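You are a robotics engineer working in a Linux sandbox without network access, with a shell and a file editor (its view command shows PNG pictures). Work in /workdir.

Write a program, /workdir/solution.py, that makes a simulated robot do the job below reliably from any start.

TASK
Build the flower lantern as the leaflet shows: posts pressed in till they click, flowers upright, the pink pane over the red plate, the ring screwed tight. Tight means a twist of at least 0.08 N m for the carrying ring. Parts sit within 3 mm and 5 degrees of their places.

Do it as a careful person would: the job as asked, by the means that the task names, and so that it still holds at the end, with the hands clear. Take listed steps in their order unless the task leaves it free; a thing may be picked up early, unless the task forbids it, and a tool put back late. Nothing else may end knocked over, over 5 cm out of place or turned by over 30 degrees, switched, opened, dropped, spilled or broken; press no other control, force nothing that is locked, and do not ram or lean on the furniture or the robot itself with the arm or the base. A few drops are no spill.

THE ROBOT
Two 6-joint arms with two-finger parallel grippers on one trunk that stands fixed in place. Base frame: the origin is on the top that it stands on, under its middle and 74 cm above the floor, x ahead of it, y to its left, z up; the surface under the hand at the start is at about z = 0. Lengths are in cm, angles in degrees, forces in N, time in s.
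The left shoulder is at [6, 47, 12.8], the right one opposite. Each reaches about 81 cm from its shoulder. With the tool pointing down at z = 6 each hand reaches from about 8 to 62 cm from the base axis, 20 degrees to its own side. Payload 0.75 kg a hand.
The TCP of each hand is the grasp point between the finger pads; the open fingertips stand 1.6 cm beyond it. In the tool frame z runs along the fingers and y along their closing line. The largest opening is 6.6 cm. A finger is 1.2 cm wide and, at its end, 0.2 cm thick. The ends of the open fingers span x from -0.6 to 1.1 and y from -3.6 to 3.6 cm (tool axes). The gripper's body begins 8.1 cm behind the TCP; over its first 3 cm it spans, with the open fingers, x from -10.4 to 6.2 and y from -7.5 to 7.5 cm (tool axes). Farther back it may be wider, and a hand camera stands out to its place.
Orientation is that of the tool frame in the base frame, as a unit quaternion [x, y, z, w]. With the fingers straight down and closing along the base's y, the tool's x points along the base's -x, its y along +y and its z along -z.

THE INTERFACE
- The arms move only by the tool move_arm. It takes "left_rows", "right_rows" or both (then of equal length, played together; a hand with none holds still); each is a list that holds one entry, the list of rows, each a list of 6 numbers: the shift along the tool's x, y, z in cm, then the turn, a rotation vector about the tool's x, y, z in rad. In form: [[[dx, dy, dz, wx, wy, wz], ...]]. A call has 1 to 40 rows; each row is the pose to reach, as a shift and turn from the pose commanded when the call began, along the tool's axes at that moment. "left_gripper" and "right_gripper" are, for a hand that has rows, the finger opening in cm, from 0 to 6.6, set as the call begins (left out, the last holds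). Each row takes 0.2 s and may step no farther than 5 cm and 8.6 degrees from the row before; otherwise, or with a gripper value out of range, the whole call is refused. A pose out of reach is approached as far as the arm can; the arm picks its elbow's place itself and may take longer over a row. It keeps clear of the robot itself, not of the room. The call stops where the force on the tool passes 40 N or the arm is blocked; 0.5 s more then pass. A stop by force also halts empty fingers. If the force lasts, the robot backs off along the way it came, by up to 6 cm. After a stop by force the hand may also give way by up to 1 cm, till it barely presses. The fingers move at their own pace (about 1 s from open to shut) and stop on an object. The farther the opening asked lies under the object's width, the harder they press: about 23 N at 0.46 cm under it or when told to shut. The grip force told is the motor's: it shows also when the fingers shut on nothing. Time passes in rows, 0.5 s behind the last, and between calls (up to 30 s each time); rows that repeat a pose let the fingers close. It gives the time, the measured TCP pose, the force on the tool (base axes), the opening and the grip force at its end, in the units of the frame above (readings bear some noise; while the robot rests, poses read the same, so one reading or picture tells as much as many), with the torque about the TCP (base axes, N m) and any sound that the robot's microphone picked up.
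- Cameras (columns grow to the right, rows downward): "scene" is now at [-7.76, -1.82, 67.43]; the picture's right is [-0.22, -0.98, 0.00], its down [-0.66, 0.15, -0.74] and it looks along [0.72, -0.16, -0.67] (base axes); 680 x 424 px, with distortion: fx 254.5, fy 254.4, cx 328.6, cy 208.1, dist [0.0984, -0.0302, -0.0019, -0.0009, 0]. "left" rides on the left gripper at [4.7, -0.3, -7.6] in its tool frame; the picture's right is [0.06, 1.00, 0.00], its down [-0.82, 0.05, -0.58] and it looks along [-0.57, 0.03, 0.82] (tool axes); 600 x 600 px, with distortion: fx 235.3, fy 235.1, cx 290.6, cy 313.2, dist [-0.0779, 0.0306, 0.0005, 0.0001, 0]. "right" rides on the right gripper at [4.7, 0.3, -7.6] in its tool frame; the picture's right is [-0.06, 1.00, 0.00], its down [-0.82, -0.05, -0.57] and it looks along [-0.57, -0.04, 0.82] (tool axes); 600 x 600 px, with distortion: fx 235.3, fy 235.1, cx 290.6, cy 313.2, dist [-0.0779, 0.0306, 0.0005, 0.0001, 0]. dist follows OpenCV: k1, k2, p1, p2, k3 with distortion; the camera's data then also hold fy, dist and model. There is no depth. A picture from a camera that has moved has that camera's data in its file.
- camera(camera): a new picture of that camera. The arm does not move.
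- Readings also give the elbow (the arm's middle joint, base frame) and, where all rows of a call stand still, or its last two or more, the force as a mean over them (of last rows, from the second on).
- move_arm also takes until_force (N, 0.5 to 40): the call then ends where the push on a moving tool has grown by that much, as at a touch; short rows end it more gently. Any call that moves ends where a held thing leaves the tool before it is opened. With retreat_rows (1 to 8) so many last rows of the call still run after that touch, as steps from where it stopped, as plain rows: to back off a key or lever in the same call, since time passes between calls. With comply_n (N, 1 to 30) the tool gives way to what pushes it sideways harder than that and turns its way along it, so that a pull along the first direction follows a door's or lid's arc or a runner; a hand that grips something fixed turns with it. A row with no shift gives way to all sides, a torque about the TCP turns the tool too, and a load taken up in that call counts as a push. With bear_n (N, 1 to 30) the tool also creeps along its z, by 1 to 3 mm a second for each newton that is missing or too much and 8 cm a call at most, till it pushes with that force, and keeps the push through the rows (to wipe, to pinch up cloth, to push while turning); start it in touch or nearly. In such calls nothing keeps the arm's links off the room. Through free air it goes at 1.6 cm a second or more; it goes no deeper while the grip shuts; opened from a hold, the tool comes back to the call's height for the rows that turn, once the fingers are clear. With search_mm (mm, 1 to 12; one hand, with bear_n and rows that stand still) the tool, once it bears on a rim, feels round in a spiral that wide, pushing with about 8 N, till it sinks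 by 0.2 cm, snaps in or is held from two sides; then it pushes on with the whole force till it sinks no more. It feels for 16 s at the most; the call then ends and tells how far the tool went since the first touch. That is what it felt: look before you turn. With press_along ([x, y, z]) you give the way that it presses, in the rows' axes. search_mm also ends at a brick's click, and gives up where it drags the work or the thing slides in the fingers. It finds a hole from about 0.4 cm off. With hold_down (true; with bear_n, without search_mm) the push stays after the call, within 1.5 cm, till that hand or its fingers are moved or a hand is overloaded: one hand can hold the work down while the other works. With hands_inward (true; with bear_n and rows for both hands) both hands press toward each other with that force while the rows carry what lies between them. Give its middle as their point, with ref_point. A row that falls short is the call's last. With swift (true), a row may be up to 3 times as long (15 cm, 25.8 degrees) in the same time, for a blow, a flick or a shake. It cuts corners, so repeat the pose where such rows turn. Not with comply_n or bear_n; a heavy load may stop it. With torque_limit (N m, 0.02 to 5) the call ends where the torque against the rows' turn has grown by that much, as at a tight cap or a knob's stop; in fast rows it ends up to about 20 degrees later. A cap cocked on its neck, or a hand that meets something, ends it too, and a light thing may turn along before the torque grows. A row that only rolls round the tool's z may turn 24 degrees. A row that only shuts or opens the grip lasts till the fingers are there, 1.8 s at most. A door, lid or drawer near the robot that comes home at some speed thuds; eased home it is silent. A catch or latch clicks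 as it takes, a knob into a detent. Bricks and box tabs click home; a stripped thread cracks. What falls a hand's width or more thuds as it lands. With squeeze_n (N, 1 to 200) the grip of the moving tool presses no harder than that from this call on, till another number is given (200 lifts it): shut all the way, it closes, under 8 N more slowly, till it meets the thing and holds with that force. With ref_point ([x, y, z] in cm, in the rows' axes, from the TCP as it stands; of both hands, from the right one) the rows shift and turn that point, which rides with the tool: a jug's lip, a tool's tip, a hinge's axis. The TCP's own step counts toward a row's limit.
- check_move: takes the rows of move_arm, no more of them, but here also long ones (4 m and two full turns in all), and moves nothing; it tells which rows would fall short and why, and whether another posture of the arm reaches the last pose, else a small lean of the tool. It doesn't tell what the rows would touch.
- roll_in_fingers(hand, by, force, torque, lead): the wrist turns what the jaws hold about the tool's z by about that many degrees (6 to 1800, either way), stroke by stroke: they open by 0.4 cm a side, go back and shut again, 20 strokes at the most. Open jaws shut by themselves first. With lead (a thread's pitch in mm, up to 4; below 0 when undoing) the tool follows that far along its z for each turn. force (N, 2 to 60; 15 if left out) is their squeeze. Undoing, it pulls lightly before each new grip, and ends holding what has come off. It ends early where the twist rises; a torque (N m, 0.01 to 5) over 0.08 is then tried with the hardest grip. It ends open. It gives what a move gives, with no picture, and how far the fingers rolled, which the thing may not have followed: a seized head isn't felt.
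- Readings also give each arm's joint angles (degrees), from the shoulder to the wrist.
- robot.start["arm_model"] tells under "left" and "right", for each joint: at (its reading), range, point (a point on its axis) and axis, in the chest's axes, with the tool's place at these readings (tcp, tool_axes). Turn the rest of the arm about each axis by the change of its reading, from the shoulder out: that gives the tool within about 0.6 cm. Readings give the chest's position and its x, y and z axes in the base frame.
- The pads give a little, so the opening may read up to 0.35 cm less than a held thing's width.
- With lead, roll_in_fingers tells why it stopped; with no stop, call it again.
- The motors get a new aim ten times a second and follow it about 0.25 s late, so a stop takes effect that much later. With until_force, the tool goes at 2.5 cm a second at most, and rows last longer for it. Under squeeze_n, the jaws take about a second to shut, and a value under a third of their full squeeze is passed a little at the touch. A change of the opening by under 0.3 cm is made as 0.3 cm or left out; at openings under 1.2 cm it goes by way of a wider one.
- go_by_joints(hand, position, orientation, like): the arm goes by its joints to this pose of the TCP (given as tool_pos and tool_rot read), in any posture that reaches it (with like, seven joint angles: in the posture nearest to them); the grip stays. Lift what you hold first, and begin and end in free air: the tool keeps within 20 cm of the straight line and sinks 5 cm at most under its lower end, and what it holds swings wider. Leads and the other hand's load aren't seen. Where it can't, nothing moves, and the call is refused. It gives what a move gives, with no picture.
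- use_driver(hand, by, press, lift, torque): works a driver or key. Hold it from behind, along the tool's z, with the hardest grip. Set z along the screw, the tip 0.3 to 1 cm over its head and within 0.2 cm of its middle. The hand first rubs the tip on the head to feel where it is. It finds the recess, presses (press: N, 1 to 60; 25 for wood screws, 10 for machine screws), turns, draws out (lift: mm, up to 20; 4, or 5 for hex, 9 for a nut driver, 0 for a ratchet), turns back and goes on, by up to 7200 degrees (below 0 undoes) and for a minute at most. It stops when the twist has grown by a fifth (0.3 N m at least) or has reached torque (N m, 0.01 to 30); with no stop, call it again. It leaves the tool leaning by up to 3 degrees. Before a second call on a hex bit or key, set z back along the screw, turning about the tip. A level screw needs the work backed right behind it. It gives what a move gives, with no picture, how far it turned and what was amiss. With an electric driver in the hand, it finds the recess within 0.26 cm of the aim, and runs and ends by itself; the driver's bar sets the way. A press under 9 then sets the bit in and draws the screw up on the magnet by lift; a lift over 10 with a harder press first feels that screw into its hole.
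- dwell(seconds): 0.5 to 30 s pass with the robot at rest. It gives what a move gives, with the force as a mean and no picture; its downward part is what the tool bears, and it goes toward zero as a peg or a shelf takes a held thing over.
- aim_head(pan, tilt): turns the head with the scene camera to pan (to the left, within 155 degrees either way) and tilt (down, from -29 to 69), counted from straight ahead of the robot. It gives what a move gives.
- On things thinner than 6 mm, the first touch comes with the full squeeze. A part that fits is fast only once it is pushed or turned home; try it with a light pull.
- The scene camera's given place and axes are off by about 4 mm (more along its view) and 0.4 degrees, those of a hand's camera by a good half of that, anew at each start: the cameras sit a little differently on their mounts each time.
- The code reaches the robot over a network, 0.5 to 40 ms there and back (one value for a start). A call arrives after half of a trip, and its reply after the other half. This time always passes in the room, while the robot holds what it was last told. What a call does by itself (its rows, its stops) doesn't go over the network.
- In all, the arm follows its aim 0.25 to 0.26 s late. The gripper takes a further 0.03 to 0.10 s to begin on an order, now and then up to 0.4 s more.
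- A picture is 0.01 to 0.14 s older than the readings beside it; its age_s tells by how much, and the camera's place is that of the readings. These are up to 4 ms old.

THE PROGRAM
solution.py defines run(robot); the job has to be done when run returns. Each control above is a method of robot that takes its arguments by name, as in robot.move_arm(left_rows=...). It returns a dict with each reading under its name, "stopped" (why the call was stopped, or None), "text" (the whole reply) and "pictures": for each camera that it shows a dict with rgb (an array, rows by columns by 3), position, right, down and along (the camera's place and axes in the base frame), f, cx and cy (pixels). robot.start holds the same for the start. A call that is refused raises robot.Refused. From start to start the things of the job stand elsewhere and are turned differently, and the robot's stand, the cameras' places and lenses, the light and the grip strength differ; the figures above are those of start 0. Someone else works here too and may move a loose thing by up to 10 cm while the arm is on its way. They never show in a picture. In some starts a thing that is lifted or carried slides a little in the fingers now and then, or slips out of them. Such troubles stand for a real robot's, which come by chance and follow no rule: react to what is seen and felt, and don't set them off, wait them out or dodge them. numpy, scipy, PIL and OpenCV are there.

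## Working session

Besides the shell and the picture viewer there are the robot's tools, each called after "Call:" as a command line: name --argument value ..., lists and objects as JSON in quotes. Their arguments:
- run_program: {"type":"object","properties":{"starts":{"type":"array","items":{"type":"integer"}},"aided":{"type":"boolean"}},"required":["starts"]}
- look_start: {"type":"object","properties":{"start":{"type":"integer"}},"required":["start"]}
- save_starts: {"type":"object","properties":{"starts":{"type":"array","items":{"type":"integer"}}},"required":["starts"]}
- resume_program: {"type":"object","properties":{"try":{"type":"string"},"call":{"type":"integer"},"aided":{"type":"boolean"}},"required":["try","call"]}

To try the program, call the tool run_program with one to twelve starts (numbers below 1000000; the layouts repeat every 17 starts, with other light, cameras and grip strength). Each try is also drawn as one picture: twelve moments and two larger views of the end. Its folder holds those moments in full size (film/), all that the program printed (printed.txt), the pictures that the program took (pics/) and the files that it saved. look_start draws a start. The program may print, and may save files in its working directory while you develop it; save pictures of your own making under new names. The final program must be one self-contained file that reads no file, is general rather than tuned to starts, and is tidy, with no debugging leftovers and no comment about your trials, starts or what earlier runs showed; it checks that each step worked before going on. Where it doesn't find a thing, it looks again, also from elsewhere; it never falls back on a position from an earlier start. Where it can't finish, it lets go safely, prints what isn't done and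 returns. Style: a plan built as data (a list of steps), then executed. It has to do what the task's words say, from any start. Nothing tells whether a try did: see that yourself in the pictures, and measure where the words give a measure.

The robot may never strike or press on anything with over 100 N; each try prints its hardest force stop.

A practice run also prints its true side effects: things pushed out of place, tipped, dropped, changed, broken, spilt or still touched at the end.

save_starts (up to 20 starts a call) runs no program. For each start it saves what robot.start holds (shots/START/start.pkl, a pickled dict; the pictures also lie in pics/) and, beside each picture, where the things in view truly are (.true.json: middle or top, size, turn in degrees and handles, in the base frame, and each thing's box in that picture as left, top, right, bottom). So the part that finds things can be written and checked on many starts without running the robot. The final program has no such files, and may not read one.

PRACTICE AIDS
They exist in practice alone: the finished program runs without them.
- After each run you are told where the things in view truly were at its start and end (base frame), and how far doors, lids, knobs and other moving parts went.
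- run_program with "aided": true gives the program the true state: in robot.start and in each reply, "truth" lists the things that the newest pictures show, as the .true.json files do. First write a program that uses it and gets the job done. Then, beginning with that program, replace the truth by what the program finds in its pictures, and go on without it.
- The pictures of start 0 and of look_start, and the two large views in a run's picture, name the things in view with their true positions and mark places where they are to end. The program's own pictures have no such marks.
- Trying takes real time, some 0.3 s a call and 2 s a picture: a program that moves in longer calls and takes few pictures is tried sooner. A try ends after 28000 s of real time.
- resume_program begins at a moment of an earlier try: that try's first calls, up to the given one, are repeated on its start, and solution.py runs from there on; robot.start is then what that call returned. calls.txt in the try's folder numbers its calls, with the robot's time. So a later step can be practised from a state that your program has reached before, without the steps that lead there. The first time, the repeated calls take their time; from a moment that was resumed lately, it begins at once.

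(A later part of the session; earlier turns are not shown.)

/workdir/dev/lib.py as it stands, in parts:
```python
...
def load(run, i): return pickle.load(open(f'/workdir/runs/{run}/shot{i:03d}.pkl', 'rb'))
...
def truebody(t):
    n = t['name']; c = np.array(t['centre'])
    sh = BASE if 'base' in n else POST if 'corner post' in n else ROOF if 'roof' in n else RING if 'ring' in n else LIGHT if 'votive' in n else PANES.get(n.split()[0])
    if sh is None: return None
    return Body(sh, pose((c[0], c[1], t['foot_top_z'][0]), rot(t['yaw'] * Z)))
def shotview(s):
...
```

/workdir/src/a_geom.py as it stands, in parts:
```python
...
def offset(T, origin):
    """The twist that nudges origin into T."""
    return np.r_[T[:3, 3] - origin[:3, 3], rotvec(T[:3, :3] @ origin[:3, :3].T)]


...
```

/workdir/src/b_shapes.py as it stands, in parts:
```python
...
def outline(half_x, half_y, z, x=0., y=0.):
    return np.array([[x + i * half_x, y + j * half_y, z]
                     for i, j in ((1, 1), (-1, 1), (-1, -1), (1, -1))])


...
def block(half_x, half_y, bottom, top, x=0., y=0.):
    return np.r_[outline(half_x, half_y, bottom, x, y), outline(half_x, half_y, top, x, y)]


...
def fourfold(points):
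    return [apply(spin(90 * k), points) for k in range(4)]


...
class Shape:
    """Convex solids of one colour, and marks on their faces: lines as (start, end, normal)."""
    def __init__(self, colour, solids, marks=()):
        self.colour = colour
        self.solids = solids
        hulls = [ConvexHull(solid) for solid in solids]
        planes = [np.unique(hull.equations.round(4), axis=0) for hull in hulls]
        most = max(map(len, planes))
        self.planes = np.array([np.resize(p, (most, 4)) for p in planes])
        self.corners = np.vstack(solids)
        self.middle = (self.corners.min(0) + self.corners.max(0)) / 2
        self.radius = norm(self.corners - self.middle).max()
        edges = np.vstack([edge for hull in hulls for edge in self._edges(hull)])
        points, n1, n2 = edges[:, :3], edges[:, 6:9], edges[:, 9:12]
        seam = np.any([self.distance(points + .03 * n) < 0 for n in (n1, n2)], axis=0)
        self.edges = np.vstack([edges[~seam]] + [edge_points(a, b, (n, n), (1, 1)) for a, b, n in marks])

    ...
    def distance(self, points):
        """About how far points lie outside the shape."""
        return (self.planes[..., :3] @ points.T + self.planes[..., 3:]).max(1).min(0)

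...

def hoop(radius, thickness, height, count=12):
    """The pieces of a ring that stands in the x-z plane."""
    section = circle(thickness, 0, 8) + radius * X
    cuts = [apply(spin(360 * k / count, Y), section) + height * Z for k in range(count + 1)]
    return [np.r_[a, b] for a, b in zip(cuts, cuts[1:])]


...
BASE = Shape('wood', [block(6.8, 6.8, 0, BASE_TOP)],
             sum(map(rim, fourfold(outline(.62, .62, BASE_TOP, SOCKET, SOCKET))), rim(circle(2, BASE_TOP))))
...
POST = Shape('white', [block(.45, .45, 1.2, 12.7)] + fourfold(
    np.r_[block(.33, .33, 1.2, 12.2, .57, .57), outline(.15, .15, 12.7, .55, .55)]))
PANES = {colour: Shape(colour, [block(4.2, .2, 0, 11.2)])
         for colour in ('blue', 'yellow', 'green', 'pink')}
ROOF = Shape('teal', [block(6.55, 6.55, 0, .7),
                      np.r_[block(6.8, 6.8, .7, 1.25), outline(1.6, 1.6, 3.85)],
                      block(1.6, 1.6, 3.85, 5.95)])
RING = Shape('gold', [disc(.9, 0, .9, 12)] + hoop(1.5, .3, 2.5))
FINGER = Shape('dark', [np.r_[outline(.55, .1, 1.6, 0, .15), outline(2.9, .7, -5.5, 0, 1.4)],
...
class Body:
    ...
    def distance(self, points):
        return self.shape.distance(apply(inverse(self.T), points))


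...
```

View /workdir/v/c.png

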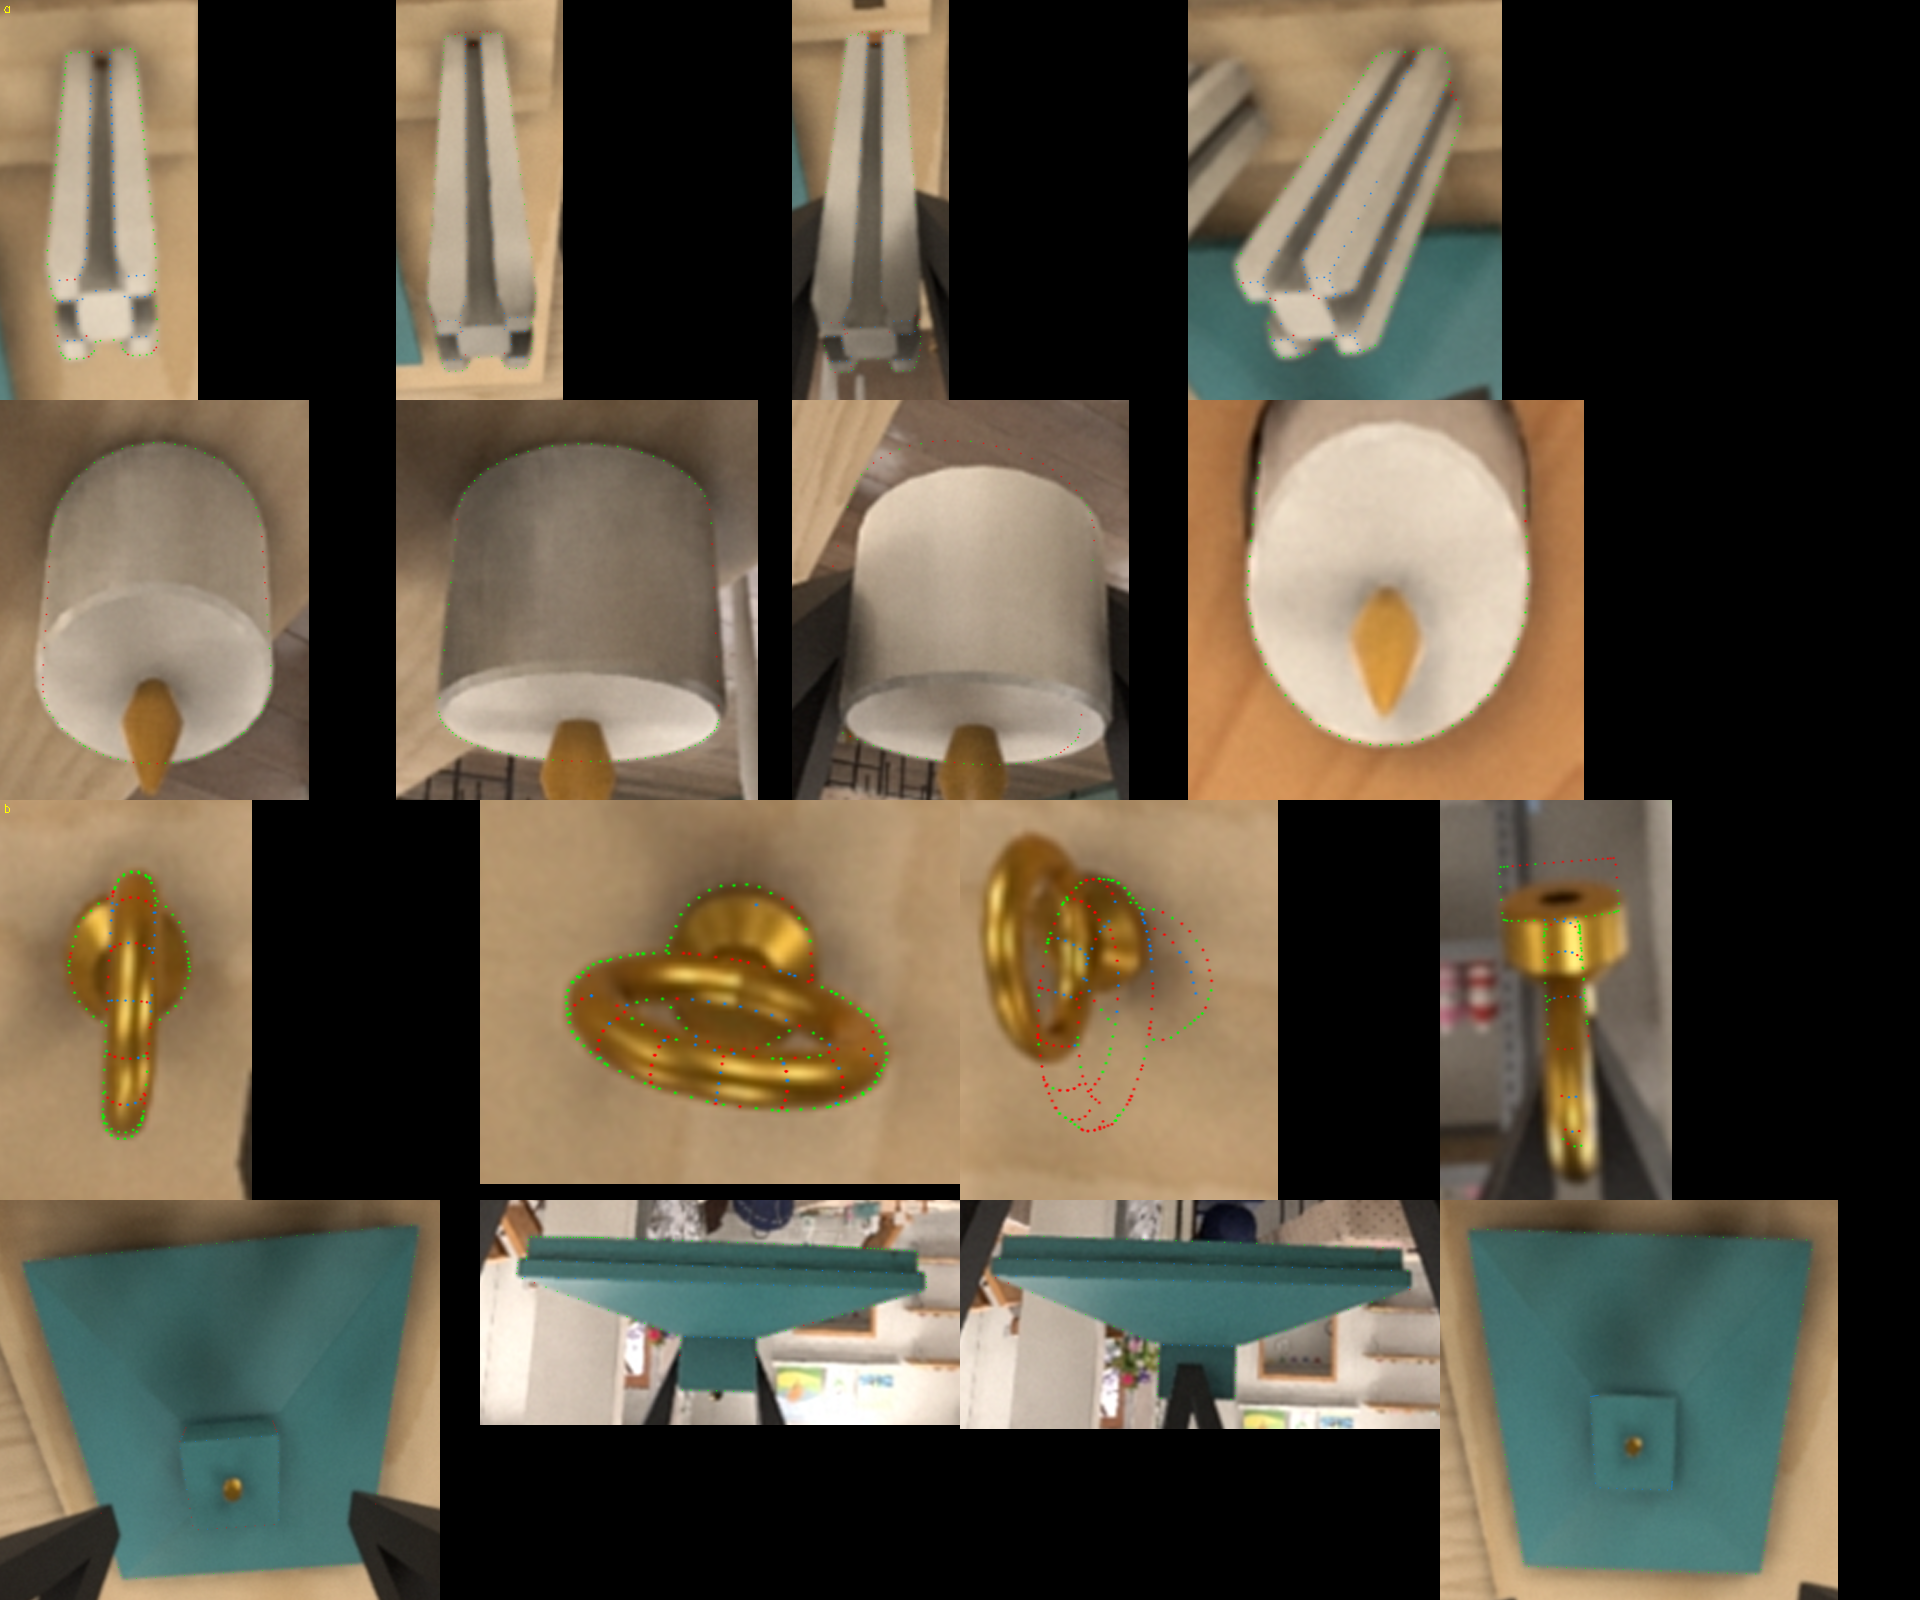

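```bash
cd /workdir/dev; python - <<'EOF'
p='../src/b_shapes.py'; s=open(p).read()
s=s.replace("seam = np.any([self.distance(points + .03 * n) < 0 for n in (n1, n2)], axis=0)","seam = np.any([self.distance(points + .03 * a - .01 * b) < 0\n                       for a, b in ((n1, n2), (n2, n1))], axis=0)")
a=s.index("POST = "); b=s.index("PANES = ")
s=s[:a]+"""POST = Shape('white', [block(.46, .46, 1.2, 12.65)] + fourfold(
    np.r_[block(.33, .33, 1.2, 12.2, .57, .57), outline(.185, .185, 12.7, .565, .565)]),
    [mark for y in (-.24, .24) for mark in fourfold([[.9, y, 1.2], [.9, y, 12.2], X])])
"""+s[b:]
a=s.index("ROOF = "); b=s.index("RING = ")
s=s[:a]+"""ROOF = Shape('teal', [block(6.6, 6.6, 0, .75),
                      np.r_[block(6.8, 6.8, .75, 1.27), outline(1.6, 1.6, 3.85)],
                      block(1.6, 1.6, 3.85, 5.95)])
"""+s[b:]
s=s.replace("hoop(1.5, .3, 2.5)","hoop(1.5, .3, 2.5, 16)").replace("def hoop(radius, thickness, height, count=12)","def hoop(radius, thickness, height, count)")
open(p,'w').write(s)
EOF
cat > t2.py <<'EOF'
from lib import *
for run,n in (('004_start0',17),('008_start0',16),('010_start0',17)):
  for i in range(n):
    s=load(run,i)
    if s['cam']=='scene': continue
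    v=shotview(s); tr=[t for t in s['truth'] if truebody(t)]; B=[truebody(t) for t in tr]
    use=[b for b,t in zip(B,tr) if t['tilt']<3 and t['foot_top_z'][0]<1.3 and b.shape in (BASE,ROOF,POST)+tuple(PANES.values())]
    if not use: continue
    T0=v.T; q=fit([v],use,B,{v:[1,1,1,3,3,3]},(20,14,9,6,4,2,2))
    print(run,i,s['cam'],s['read'][s['cam']+'_joint angles'],v.tools[s['cam']][:3,3],offset(v.T,T0),np.round(max(q),2))
EOF
python t2.py
```

```text
004_start0 0 left [34.6, 17.2, 0.0, 65.9, 0.3, 97.7, 34.9] [42.24 22.38 23.41] [ 0.28 -0.04  0.08  0.    0.68  0.01] 0.83
004_start0 1 left [28.4, 39.4, 0.0, 30.2, 0.4, 109.9, 28.3] [51.64 22.72 22.64] [ 0.44 -0.13 -0.12  0.2   1.38  0.15] 1.0
004_start0 2 left [28.1, 48.5, 0.0, 13.8, -2.1, 113.2, 26.8] [54.46 22.57 22.09] [-0.3   0.02 -0.06 -0.24 -0.7  -0.55] 0.82
004_start0 3 left [20.8, 51.3, 0.0, 15.1, 0.3, 111.8, -58.8] [57.56 27.93 18.86] [-0.2   0.09 -0.15  0.15  0.11 -0.22] 0.95
004_start0 4 left [18.3, 18.5, 0.0, 79.2, 0.0, 82.9, -71.5] [48.38 33.32 15.39] [ 1.13 -0.04  0.16 -1.7  -0.95  0.19] 0.92
004_start0 5 left [20.8, 6.7, 0.0, 110.4, -0.2, 63.1, 20.3] [39.83 34.5   8.31] [ 0.27 -0.49 -1.22  1.78  1.84 -0.49] 0.78
004_start0 6 left [33.3, 7.5, 0.0, 77.7, -0.4, 94.5, 3.8] [39.33 25.62 24.38] [ 0.54 -0.04  0.27 -0.02  1.48  0.06] 0.95
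004_start0 7 left [47.6, 24.2, 0.0, 70.5, -1.5, 56.3, 2.9] [45.25  5.76 17.51] [ 0.16 -0.27  0.26  0.75  0.54 -0.11] 1.0
004_start0 8 left [26.4, 5.3, 0.0, 82.6, 0.4, 91.6, 25.8] [40.74 29.88 23.35] [ 0.39 -0.05  0.18  0.03  1.12  0.24] 0.89
004_start0 9 right [28.1, 0.7, 0.0, 97.5, 0.0, 81.2, 28.3] [ 38.01 -30.    18.5 ] [ 0.19 -0.09  0.09  0.22  0.17  0.01] 0.97
004_start0 10 right [21.6, 9.9, 0.0, 80.2, -0.1, 90.4, 21.5] [ 44.01 -32.07  21.27] [ 0.12 -0.05  0.07  0.27  0.1   0.03] 0.98
004_start0 11 right [12.2, 22.6, 0.0, 67.3, 0.1, 90.4, 12.0] [ 51.8  -37.18  18.19] [ 0.2   0.06  0.24  0.07  0.07 -0.31] 0.99
004_start0 12 right [16.2, 22.7, 0.0, 75.6, -2.4, 72.2, 16.5] [ 54.18 -33.85  14.08] [ 0.23  0.07  0.31  0.02  0.21 -0.43] 0.97
004_start0 13 right [25.4, 21.0, 0.0, 61.3, 2.4, 88.8, -18.8] [ 50.1  -25.16  22.91] [ 0.2  -0.03  0.12  0.12  0.16  0.11] 0.95
004_start0 14 right [48.7, 30.3, 0.0, 67.2, -0.5, 52.4, 0.2] [45.7  -1.76 14.43] [ 0.09 -0.04  0.06  0.03  0.23  0.08] 0.99
004_start0 15 right [50.2, 30.2, 0.0, 88.3, -3.6, 22.9, 4.8] [43.98 -1.67  5.83] [ 0.13  0.02  0.13 -0.37  0.19 -0.37] 0.97
004_start0 16 right [50.3, 28.7, 0.0, 72.5, -0.5, 67.2, 2.7] [40.13 -6.13 10.83] [ 0.19  0.07  0.17 -0.33  0.55 -0.04] 1.0
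008_start0 0 right [10.8, 18.6, 0.0, 87.6, 1.6, 73.6, 16.2] [ 49.1  -38.32  10.95] [ 0.17  0.01  0.17  0.17 -0.21 -0.22] 0.88
008_start0 1 right [10.9, 21.4, 0.0, 91.2, 1.4, 67.9, 16.2] [ 48.95 -38.31   7.01] [ 0.23  0.08  0.19 -0.06 -0.08 -0.45] 0.89
008_start0 2 right [11.0, 21.3, 0.0, 91.2, 1.5, 67.9, 16.2] [ 48.99 -38.29   7.07] [ 0.24  0.02  0.18  0.07  0.09 -0.47] 0.95
008_start0 3 right [11.0, 16.6, 0.0, 68.0, 1.5, 95.6, 16.4] [ 49.13 -38.2   22.62] [ 0.18  0.18  0.14 -0.11  0.05  0.04] 0.96
008_start0 4 left [43.3, 21.6, 0.0, 87.7, 42.4, 44.9, -74.9] [39.76  3.03 14.45] [-0.1  -0.14 -0.04  0.05 -0.01  0.07] 0.99
008_start0 5 right [44.9, 28.4, 0.0, 51.4, 2.1, 101.0, 45.2] [ 40.14 -11.99  21.61] [ 0.12  0.01  0.15 -0.06  0.28  0.27] 0.96
008_start0 6 left [43.3, 21.6, 0.0, 87.6, 42.4, 44.9, -74.9] [39.79  2.99 14.48] [-0.08 -0.15 -0.03  0.09  0.03  0.05] 1.0
008_start0 7 left [43.3, 21.7, 0.0, 87.5, 42.4, 44.9, -74.9] [39.81  2.99 14.49] [-0.09 -0.15 -0.03  0.11  0.    0.03] 1.0
008_start0 8 left [43.4, 21.7, 0.0, 87.5, 42.4, 44.9, -74.9] [39.82  2.97 14.45] [-0.1  -0.14  0.01  0.1   0.02 -0.01] 1.0
008_start0 9 left [43.4, 21.9, 0.0, 87.3, 42.3, 45.0, -74.9] [39.84  2.9  14.38] [-0.09 -0.13  0.02  0.15  0.03  0.  ] 0.99
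008_start0 10 left [43.4, 21.9, 0.0, 87.3, 42.3, 45.0, -74.9] [39.84  2.9  14.35] [-0.09 -0.14  0.02  0.15  0.07  0.04] 1.0
008_start0 11 left [24.0, 5.6, 0.0, 110.7, -2.8, 62.2, -73.9] [39.5  33.43  8.84] [ 0.03  0.22  0.26  0.37 -0.25 -0.39] 0.86
008_start0 12 left [24.2, 9.3, 0.0, 114.5, -3.0, 54.2, -72.9] [39.51 33.3   4.76] [ 0.19 -0.18 -0.28 -0.23  1.08 -0.36] 0.81
008_start0 13 left [24.2, 9.3, 0.0, 114.8, -3.0, 53.9, -72.7] [39.46 33.34  4.65] [ 0.3  -1.43 -0.61 -0.2   1.34 -0.48] 0.92
008_start0 14 right [39.5, 17.3, 0.0, 91.3, 48.0, 49.4, -74.8] [38.97 -4.96 15.99] [ 0.19 -0.08  0.18 -0.25  0.36  0.09] 1.0
008_start0 15 right [40.2, 17.9, 0.0, 89.9, 47.1, 49.6, -73.6] [38.91 -4.34 16.23] [ 0.16 -0.08  0.17 -0.16  0.31  0.05] 1.0
010_start0 0 right [41.5, 39.2, 0.0, 65.0, 22.0, 54.9, -46.3] [46.9  -2.48  7.12] [ 0.09  0.02  0.12 -0.27  0.04 -0.09] 0.99
010_start0 1 right [41.3, 41.9, 0.0, 67.7, 23.6, 49.8, -48.8] [47.08 -2.53  3.35] [ 0.11 -0.02  0.18 -0.37  0.16 -0.13] 0.88
010_start0 2 right [41.4, 41.8, 0.0, 67.7, 23.5, 49.6, -48.9] [47.1  -2.47  3.44] [ 0.1   0.01  0.13 -0.35 -0.06 -0.19] 0.92
010_start0 3 right [41.3, 41.8, 0.0, 67.7, 23.5, 50.4, -49.2] [46.93 -2.62  3.43] [ 0.14  0.05  0.12 -0.38  0.01 -0.01] 0.97
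010_start0 4 right [50.4, 19.4, 0.0, 106.1, -31.9, 41.5, 73.9] [ 40.28 -16.     3.95] [ 0.36 -0.14  0.08 -0.01  0.67 -0.45] 0.9
010_start0 5 right [50.5, 20.1, 0.0, 106.1, -32.9, 40.5, 74.4] [ 40.49 -15.73   3.56] [ 0.33 -0.16  0.05 -0.18  0.55 -0.41] 0.88
010_start0 6 right [50.3, 9.5, 0.0, 96.2, -24.0, 58.2, 61.6] [ 40.43 -16.05  15.72] [ 0.18 -0.13 -0.02  0.    0.06 -0.2 ] 0.99
010_start0 7 left [13.0, 41.0, 0.0, 64.8, 29.9, 54.1, -69.2] [63.44 26.02  6.95] [0.49 1.1  0.19 0.84 1.67 1.96] 0.67
010_start0 8 left [13.0, 44.3, 0.0, 68.6, 33.4, 48.4, -75.0] [63.26 25.96  2.11] [0.31 0.39 0.44 1.61 1.98 0.47] 0.56
010_start0 9 left [13.0, 44.4, 0.0, 68.6, 33.7, 48.5, -75.2] [63.19 25.9   1.99] [ 0.58  0.24  0.13  0.16  2.3  -1.6 ] 0.5
010_start0 10 left [13.0, 43.5, 0.0, 27.3, 24.3, 85.4, -51.1] [63.32 25.89 23.82] [ 0.34 -0.02 -0.02  0.53  1.29 -0.06] 0.76
010_start0 11 left [61.1, 50.7, 0.0, 49.5, -3.2, 43.3, -2.6] [ 40.32 -11.48   5.42] [ 0.17 -0.27  0.    0.21  0.1  -0.24] 0.97
010_start0 13 left [60.9, 50.9, 0.0, 51.1, -2.6, 41.5, -2.6] [ 40.38 -11.31   4.4 ] [ 0.16 -0.24  0.02  0.2  -0.03 -0.39] 0.97
010_start0 14 left [60.8, 48.3, 0.0, 37.1, -3.0, 56.9, -2.5] [ 40.65 -11.38  14.56] [ 0.1  -0.33  0.02  0.4  -0.1  -0.07] 1.0Traceback (most recent call last):
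  File "/workdir/dev/t2.py", line 4, in <module>
    s=load(run,i)
  File "/workdir/dev/lib.py", line 4, in load
    def load(run, i): return pickle.load(open(f'/workdir/runs/{run}/shot{i:03d}.pkl', 'rb'))
                                         ~~~~^^^^^^^^^^^^^^^^^^^^^^^^^^^^^^^^^^^^^^^^^^^^^^
FileNotFoundError: [Errno 2] No such file or directory: '/workdir/runs/010_start0/shot016.pkl'
```

```bash
cd /workdir; ls; ls src dev runs; wc -l src/*.py; cat src/a_geom.py src/b_shapes.py
```

```text
dev
pics
runs
shots
solution.py
src
start0
v
dev:
arm.py
cal.pkl
cal0.pkl
cam.py
common.py
e1.py
e10.py
e11.py
e12.py
e2.py
e3.py
e4.py
e5.py
e6.py
e7.py
e8.py
e9.py
fit0.py
kin.py
lib.py
mont.py
mot0.py
t.py
t2.py
x0.py

runs:
002_start3
003_start0
004_start0
005_start0
005_start14
005_start2
006_start0
007_start0
008_start0
009_start0
010_start0
011_start0
012_start0
013_start0
014_start0
015_start0
016_start0

src:
a_geom.py
b_shapes.py
c_vision.py
d_seek.py
e_arm.py
   90 src/a_geom.py
  123 src/b_shapes.py
  202 src/c_vision.py
   78 src/d_seek.py
   41 src/e_arm.py
  534 total
"""Builds the flower lantern: light, posts, panes, roof and ring, in the leaflet's order.

Every part is found by fitting its shape to the pictures.  Both arms are first calibrated on
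the lantern base; the right hand then does the fitting, and the left hand brings it what lies
out of its reach.  Lengths are in cm, angles in degrees, poses are 4 x 4 matrices.
"""
import itertools

import cv2
import numpy as np
from scipy.ndimage import gaussian_filter1d
from scipy.optimize import least_squares
from scipy.spatial import ConvexHull
from scipy.spatial.transform import Rotation

# ---------------------------------------------------------------------------------- geometry

X, Y, Z = np.eye(3)


def rot(vector):
    return cv2.Rodrigues(np.radians(np.asarray(vector, float)))[0]


def rotvec(R):
    return np.degrees(Rotation.from_matrix(R[:3, :3]).as_rotvec())


def pose(place=(0, 0, 0), R=np.eye(3)):
    T = np.eye(4)
    T[:3, :3], T[:3, 3] = R, place
    return T


def spin(degrees, axis=Z):
    return pose(R=rot(degrees * axis))


def inverse(T):
    return pose(-T[:3, :3].T @ T[:3, 3], T[:3, :3].T)


def apply(T, points):
    return np.asarray(points, float) @ T[:3, :3].T + T[:3, 3]


def raised(T, height):
    return pose(height * Z) @ T


def nudged(T, twist):
    """T shifted, and turned about its own origin, along the base axes."""
    return pose(T[:3, 3] + twist[:3], rot(twist[3:]) @ T[:3, :3])


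def offset(T, origin):
    """The twist that nudges origin into T."""
    return np.r_[T[:3, 3] - origin[:3, 3], rotvec(T[:3, :3] @ origin[:3, :3].T)]


def norm(vector):
    return np.linalg.norm(vector, axis=-1)


def unit(vector):
    return vector / (norm(vector)[..., None] + 1e-12)


def bearing(vector):
    return np.degrees(np.arctan2(vector[1], vector[0]))


def wrap(angle, period=360):
    return (angle + period / 2) % period - period / 2


def lean(T):
    return np.degrees(np.arccos(np.clip(T[2, 2], -1, 1)))


def upright(T):
    """T with its z axis set vertical."""
    return pose(T[:3, 3], rot(lean(T) * unit(np.cross(T[:3, 2], Z))) @ T[:3, :3])


def tool(place, heading, tilt=0., roll=0.):
    """A hand's pose; its fingers lean by tilt from straight down toward heading."""
    return pose(place, rot(heading * Z) @ rot((180 - tilt) * Y) @ rot(roll * Z))


# ------------------------------------------------------------------------------------ shapes


def outline(half_x, half_y, z, x=0., y=0.):
    return np.array([[x + i * half_x, y + j * half_y, z]
                     for i, j in ((1, 1), (-1, 1), (-1, -1), (1, -1))])


def circle(radius, z, count=24):
    angles = np.arange(count) * 2 * np.pi / count
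    return np.c_[radius * np.cos(angles), radius * np.sin(angles), np.full(count, z)]


def block(half_x, half_y, bottom, top, x=0., y=0.):
    return np.r_[outline(half_x, half_y, bottom, x, y), outline(half_x, half_y, top, x, y)]


def disc(radius, bottom, top, count=24):
    return np.r_[circle(radius, bottom, count), circle(radius, top, count)]


def fourfold(points):
    return [apply(spin(90 * k), points) for k in range(4)]


def edge_points(a, b, normals, widths):
    """Rows of point, step to the next, both faces' normals and their widths along an edge."""
    count = int(np.ceil(4 * norm(b - a) ** .7))
    points = a + np.outer((np.arange(count) + .5) / count, b - a)
    return np.c_[points, np.tile(np.r_[(b - a) / count, normals[0], normals[1], widths], (count, 1))]


def rim(points):
    return [(a, b, Z) for a, b in zip(points, np.roll(points, 1, 0))]


class Shape:
    """Convex solids of one colour, and marks on their faces: lines as (start, end, normal)."""

    def __init__(self, colour, solids, marks=()):
        self.colour = colour
        self.solids = solids
        hulls = [ConvexHull(solid) for solid in solids]
        planes = [np.unique(hull.equations.round(4), axis=0) for hull in hulls]
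        most = max(map(len, planes))
        self.planes = np.array([np.resize(p, (most, 4)) for p in planes])
        self.corners = np.vstack(solids)
        self.middle = (self.corners.min(0) + self.corners.max(0)) / 2
        self.radius = norm(self.corners - self.middle).max()
        edges = np.vstack([edge for hull in hulls for edge in self._edges(hull)])
        points, n1, n2 = edges[:, :3], edges[:, 6:9], edges[:, 9:12]
        seam = np.any([self.distance(points + .03 * a - .01 * b) < 0
                       for a, b in ((n1, n2), (n2, n1))], axis=0)
        self.edges = np.vstack([edges[~seam]] + [edge_points(a, b, (n, n), (1, 1)) for a, b, n in marks])

    @staticmethod
    def _edges(hull):
        for i, corner in np.ndindex(hull.neighbors.shape):
            j = hull.neighbors[i, corner]
            planes = hull.equations[[i, j]]
            if i < j and planes[0, :3] @ planes[1, :3] < .9999:
                a, b = hull.points[np.delete(hull.simplices[i], corner)]
                reach = norm(np.cross(hull.points - a, unit(b - a)))
                widths = [reach[abs(hull.points @ p[:3] + p[3]) < 1e-3].max() for p in planes]
                yield edge_points(a, b, planes[:, :3], widths)

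    def distance(self, points):
        """About how far points lie outside the shape."""
        return (self.planes[..., :3] @ points.T + self.planes[..., 3:]).max(1).min(0)

    def hit(self, origin, rays):
        """The multiple of each ray at which it enters the shape."""
        slope = self.planes[..., :3] @ rays.T + 1e-12
        steps = -(self.planes[..., :3] @ origin + self.planes[..., 3])[..., None] / slope
        enter = np.where(slope < 0, steps, -np.inf).max(1)
        leave = np.where(slope > 0, steps, np.inf).min(1)
        return np.where((enter < leave) & (enter > 0), enter, np.inf).min(0)


def hoop(radius, thickness, height, count):
    """The pieces of a ring that stands in the x-z plane."""
    section = circle(thickness, 0, 8) + radius * X
    cuts = [apply(spin(360 * k / count, Y), section) + height * Z for k in range(count + 1)]
    return [np.r_[a, b] for a, b in zip(cuts, cuts[1:])]


BASE_TOP, POST_TOP, SOCKET, SOCKET_FLOOR, WELL_FLOOR = 2.4, 13.9, 4.7, 1.2, 1.
BASE = Shape('wood', [block(6.8, 6.8, 0, BASE_TOP)],
             sum(map(rim, fourfold(outline(.62, .62, BASE_TOP, SOCKET, SOCKET))), rim(circle(2, BASE_TOP))))
LIGHT = Shape('white', [disc(1.9, 0, 3.3)])
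POST = Shape('white', [block(.46, .46, 1.2, 12.65)] + fourfold(
    np.r_[block(.33, .33, 1.2, 12.2, .57, .57), outline(.185, .185, 12.7, .565, .565)]),
    [mark for y in (-.24, .24) for mark in fourfold([[.9, y, 1.2], [.9, y, 12.2], X])])
PANES = {colour: Shape(colour, [block(4.2, .2, 0, 11.2)])
         for colour in ('blue', 'yellow', 'green', 'pink')}
ROOF = Shape('teal', [block(6.6, 6.6, 0, .75),
                      np.r_[block(6.8, 6.8, .75, 1.27), outline(1.6, 1.6, 3.85)],
                      block(1.6, 1.6, 3.85, 5.95)])
RING = Shape('gold', [disc(.9, 0, .9, 12)] + hoop(1.5, .3, 2.5, 16))
FINGER = Shape('dark', [np.r_[outline(.55, .1, 1.6, 0, .15), outline(2.9, .7, -5.5, 0, 1.4)],
                        block(2.2, 1.6, -8.1, -3.8, 0, 2.3)])
PALM = Shape('dark', [block(3, 7.5, -15, -8.1), block(1.6, 2, -11, -7, 4.6),
                      block(3.7, 4, -15, -9, -6.7), block(3, 3.5, -22, -15)])


class Body:
    """A shape at a pose."""

    def __init__(self, shape, T):
        self.shape, self.T = shape, T

    @property
    def middle(self):
        return apply(self.T, self.shape.middle)

    def distance(self, points):
        return self.shape.distance(apply(inverse(self.T), points))


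def hand_bodies(T, gap):
    return [Body(PALM, T)] + [Body(FINGER, T @ spin(turn) @ pose(gap / 2 * Y)) for turn in (0, 180)]
```

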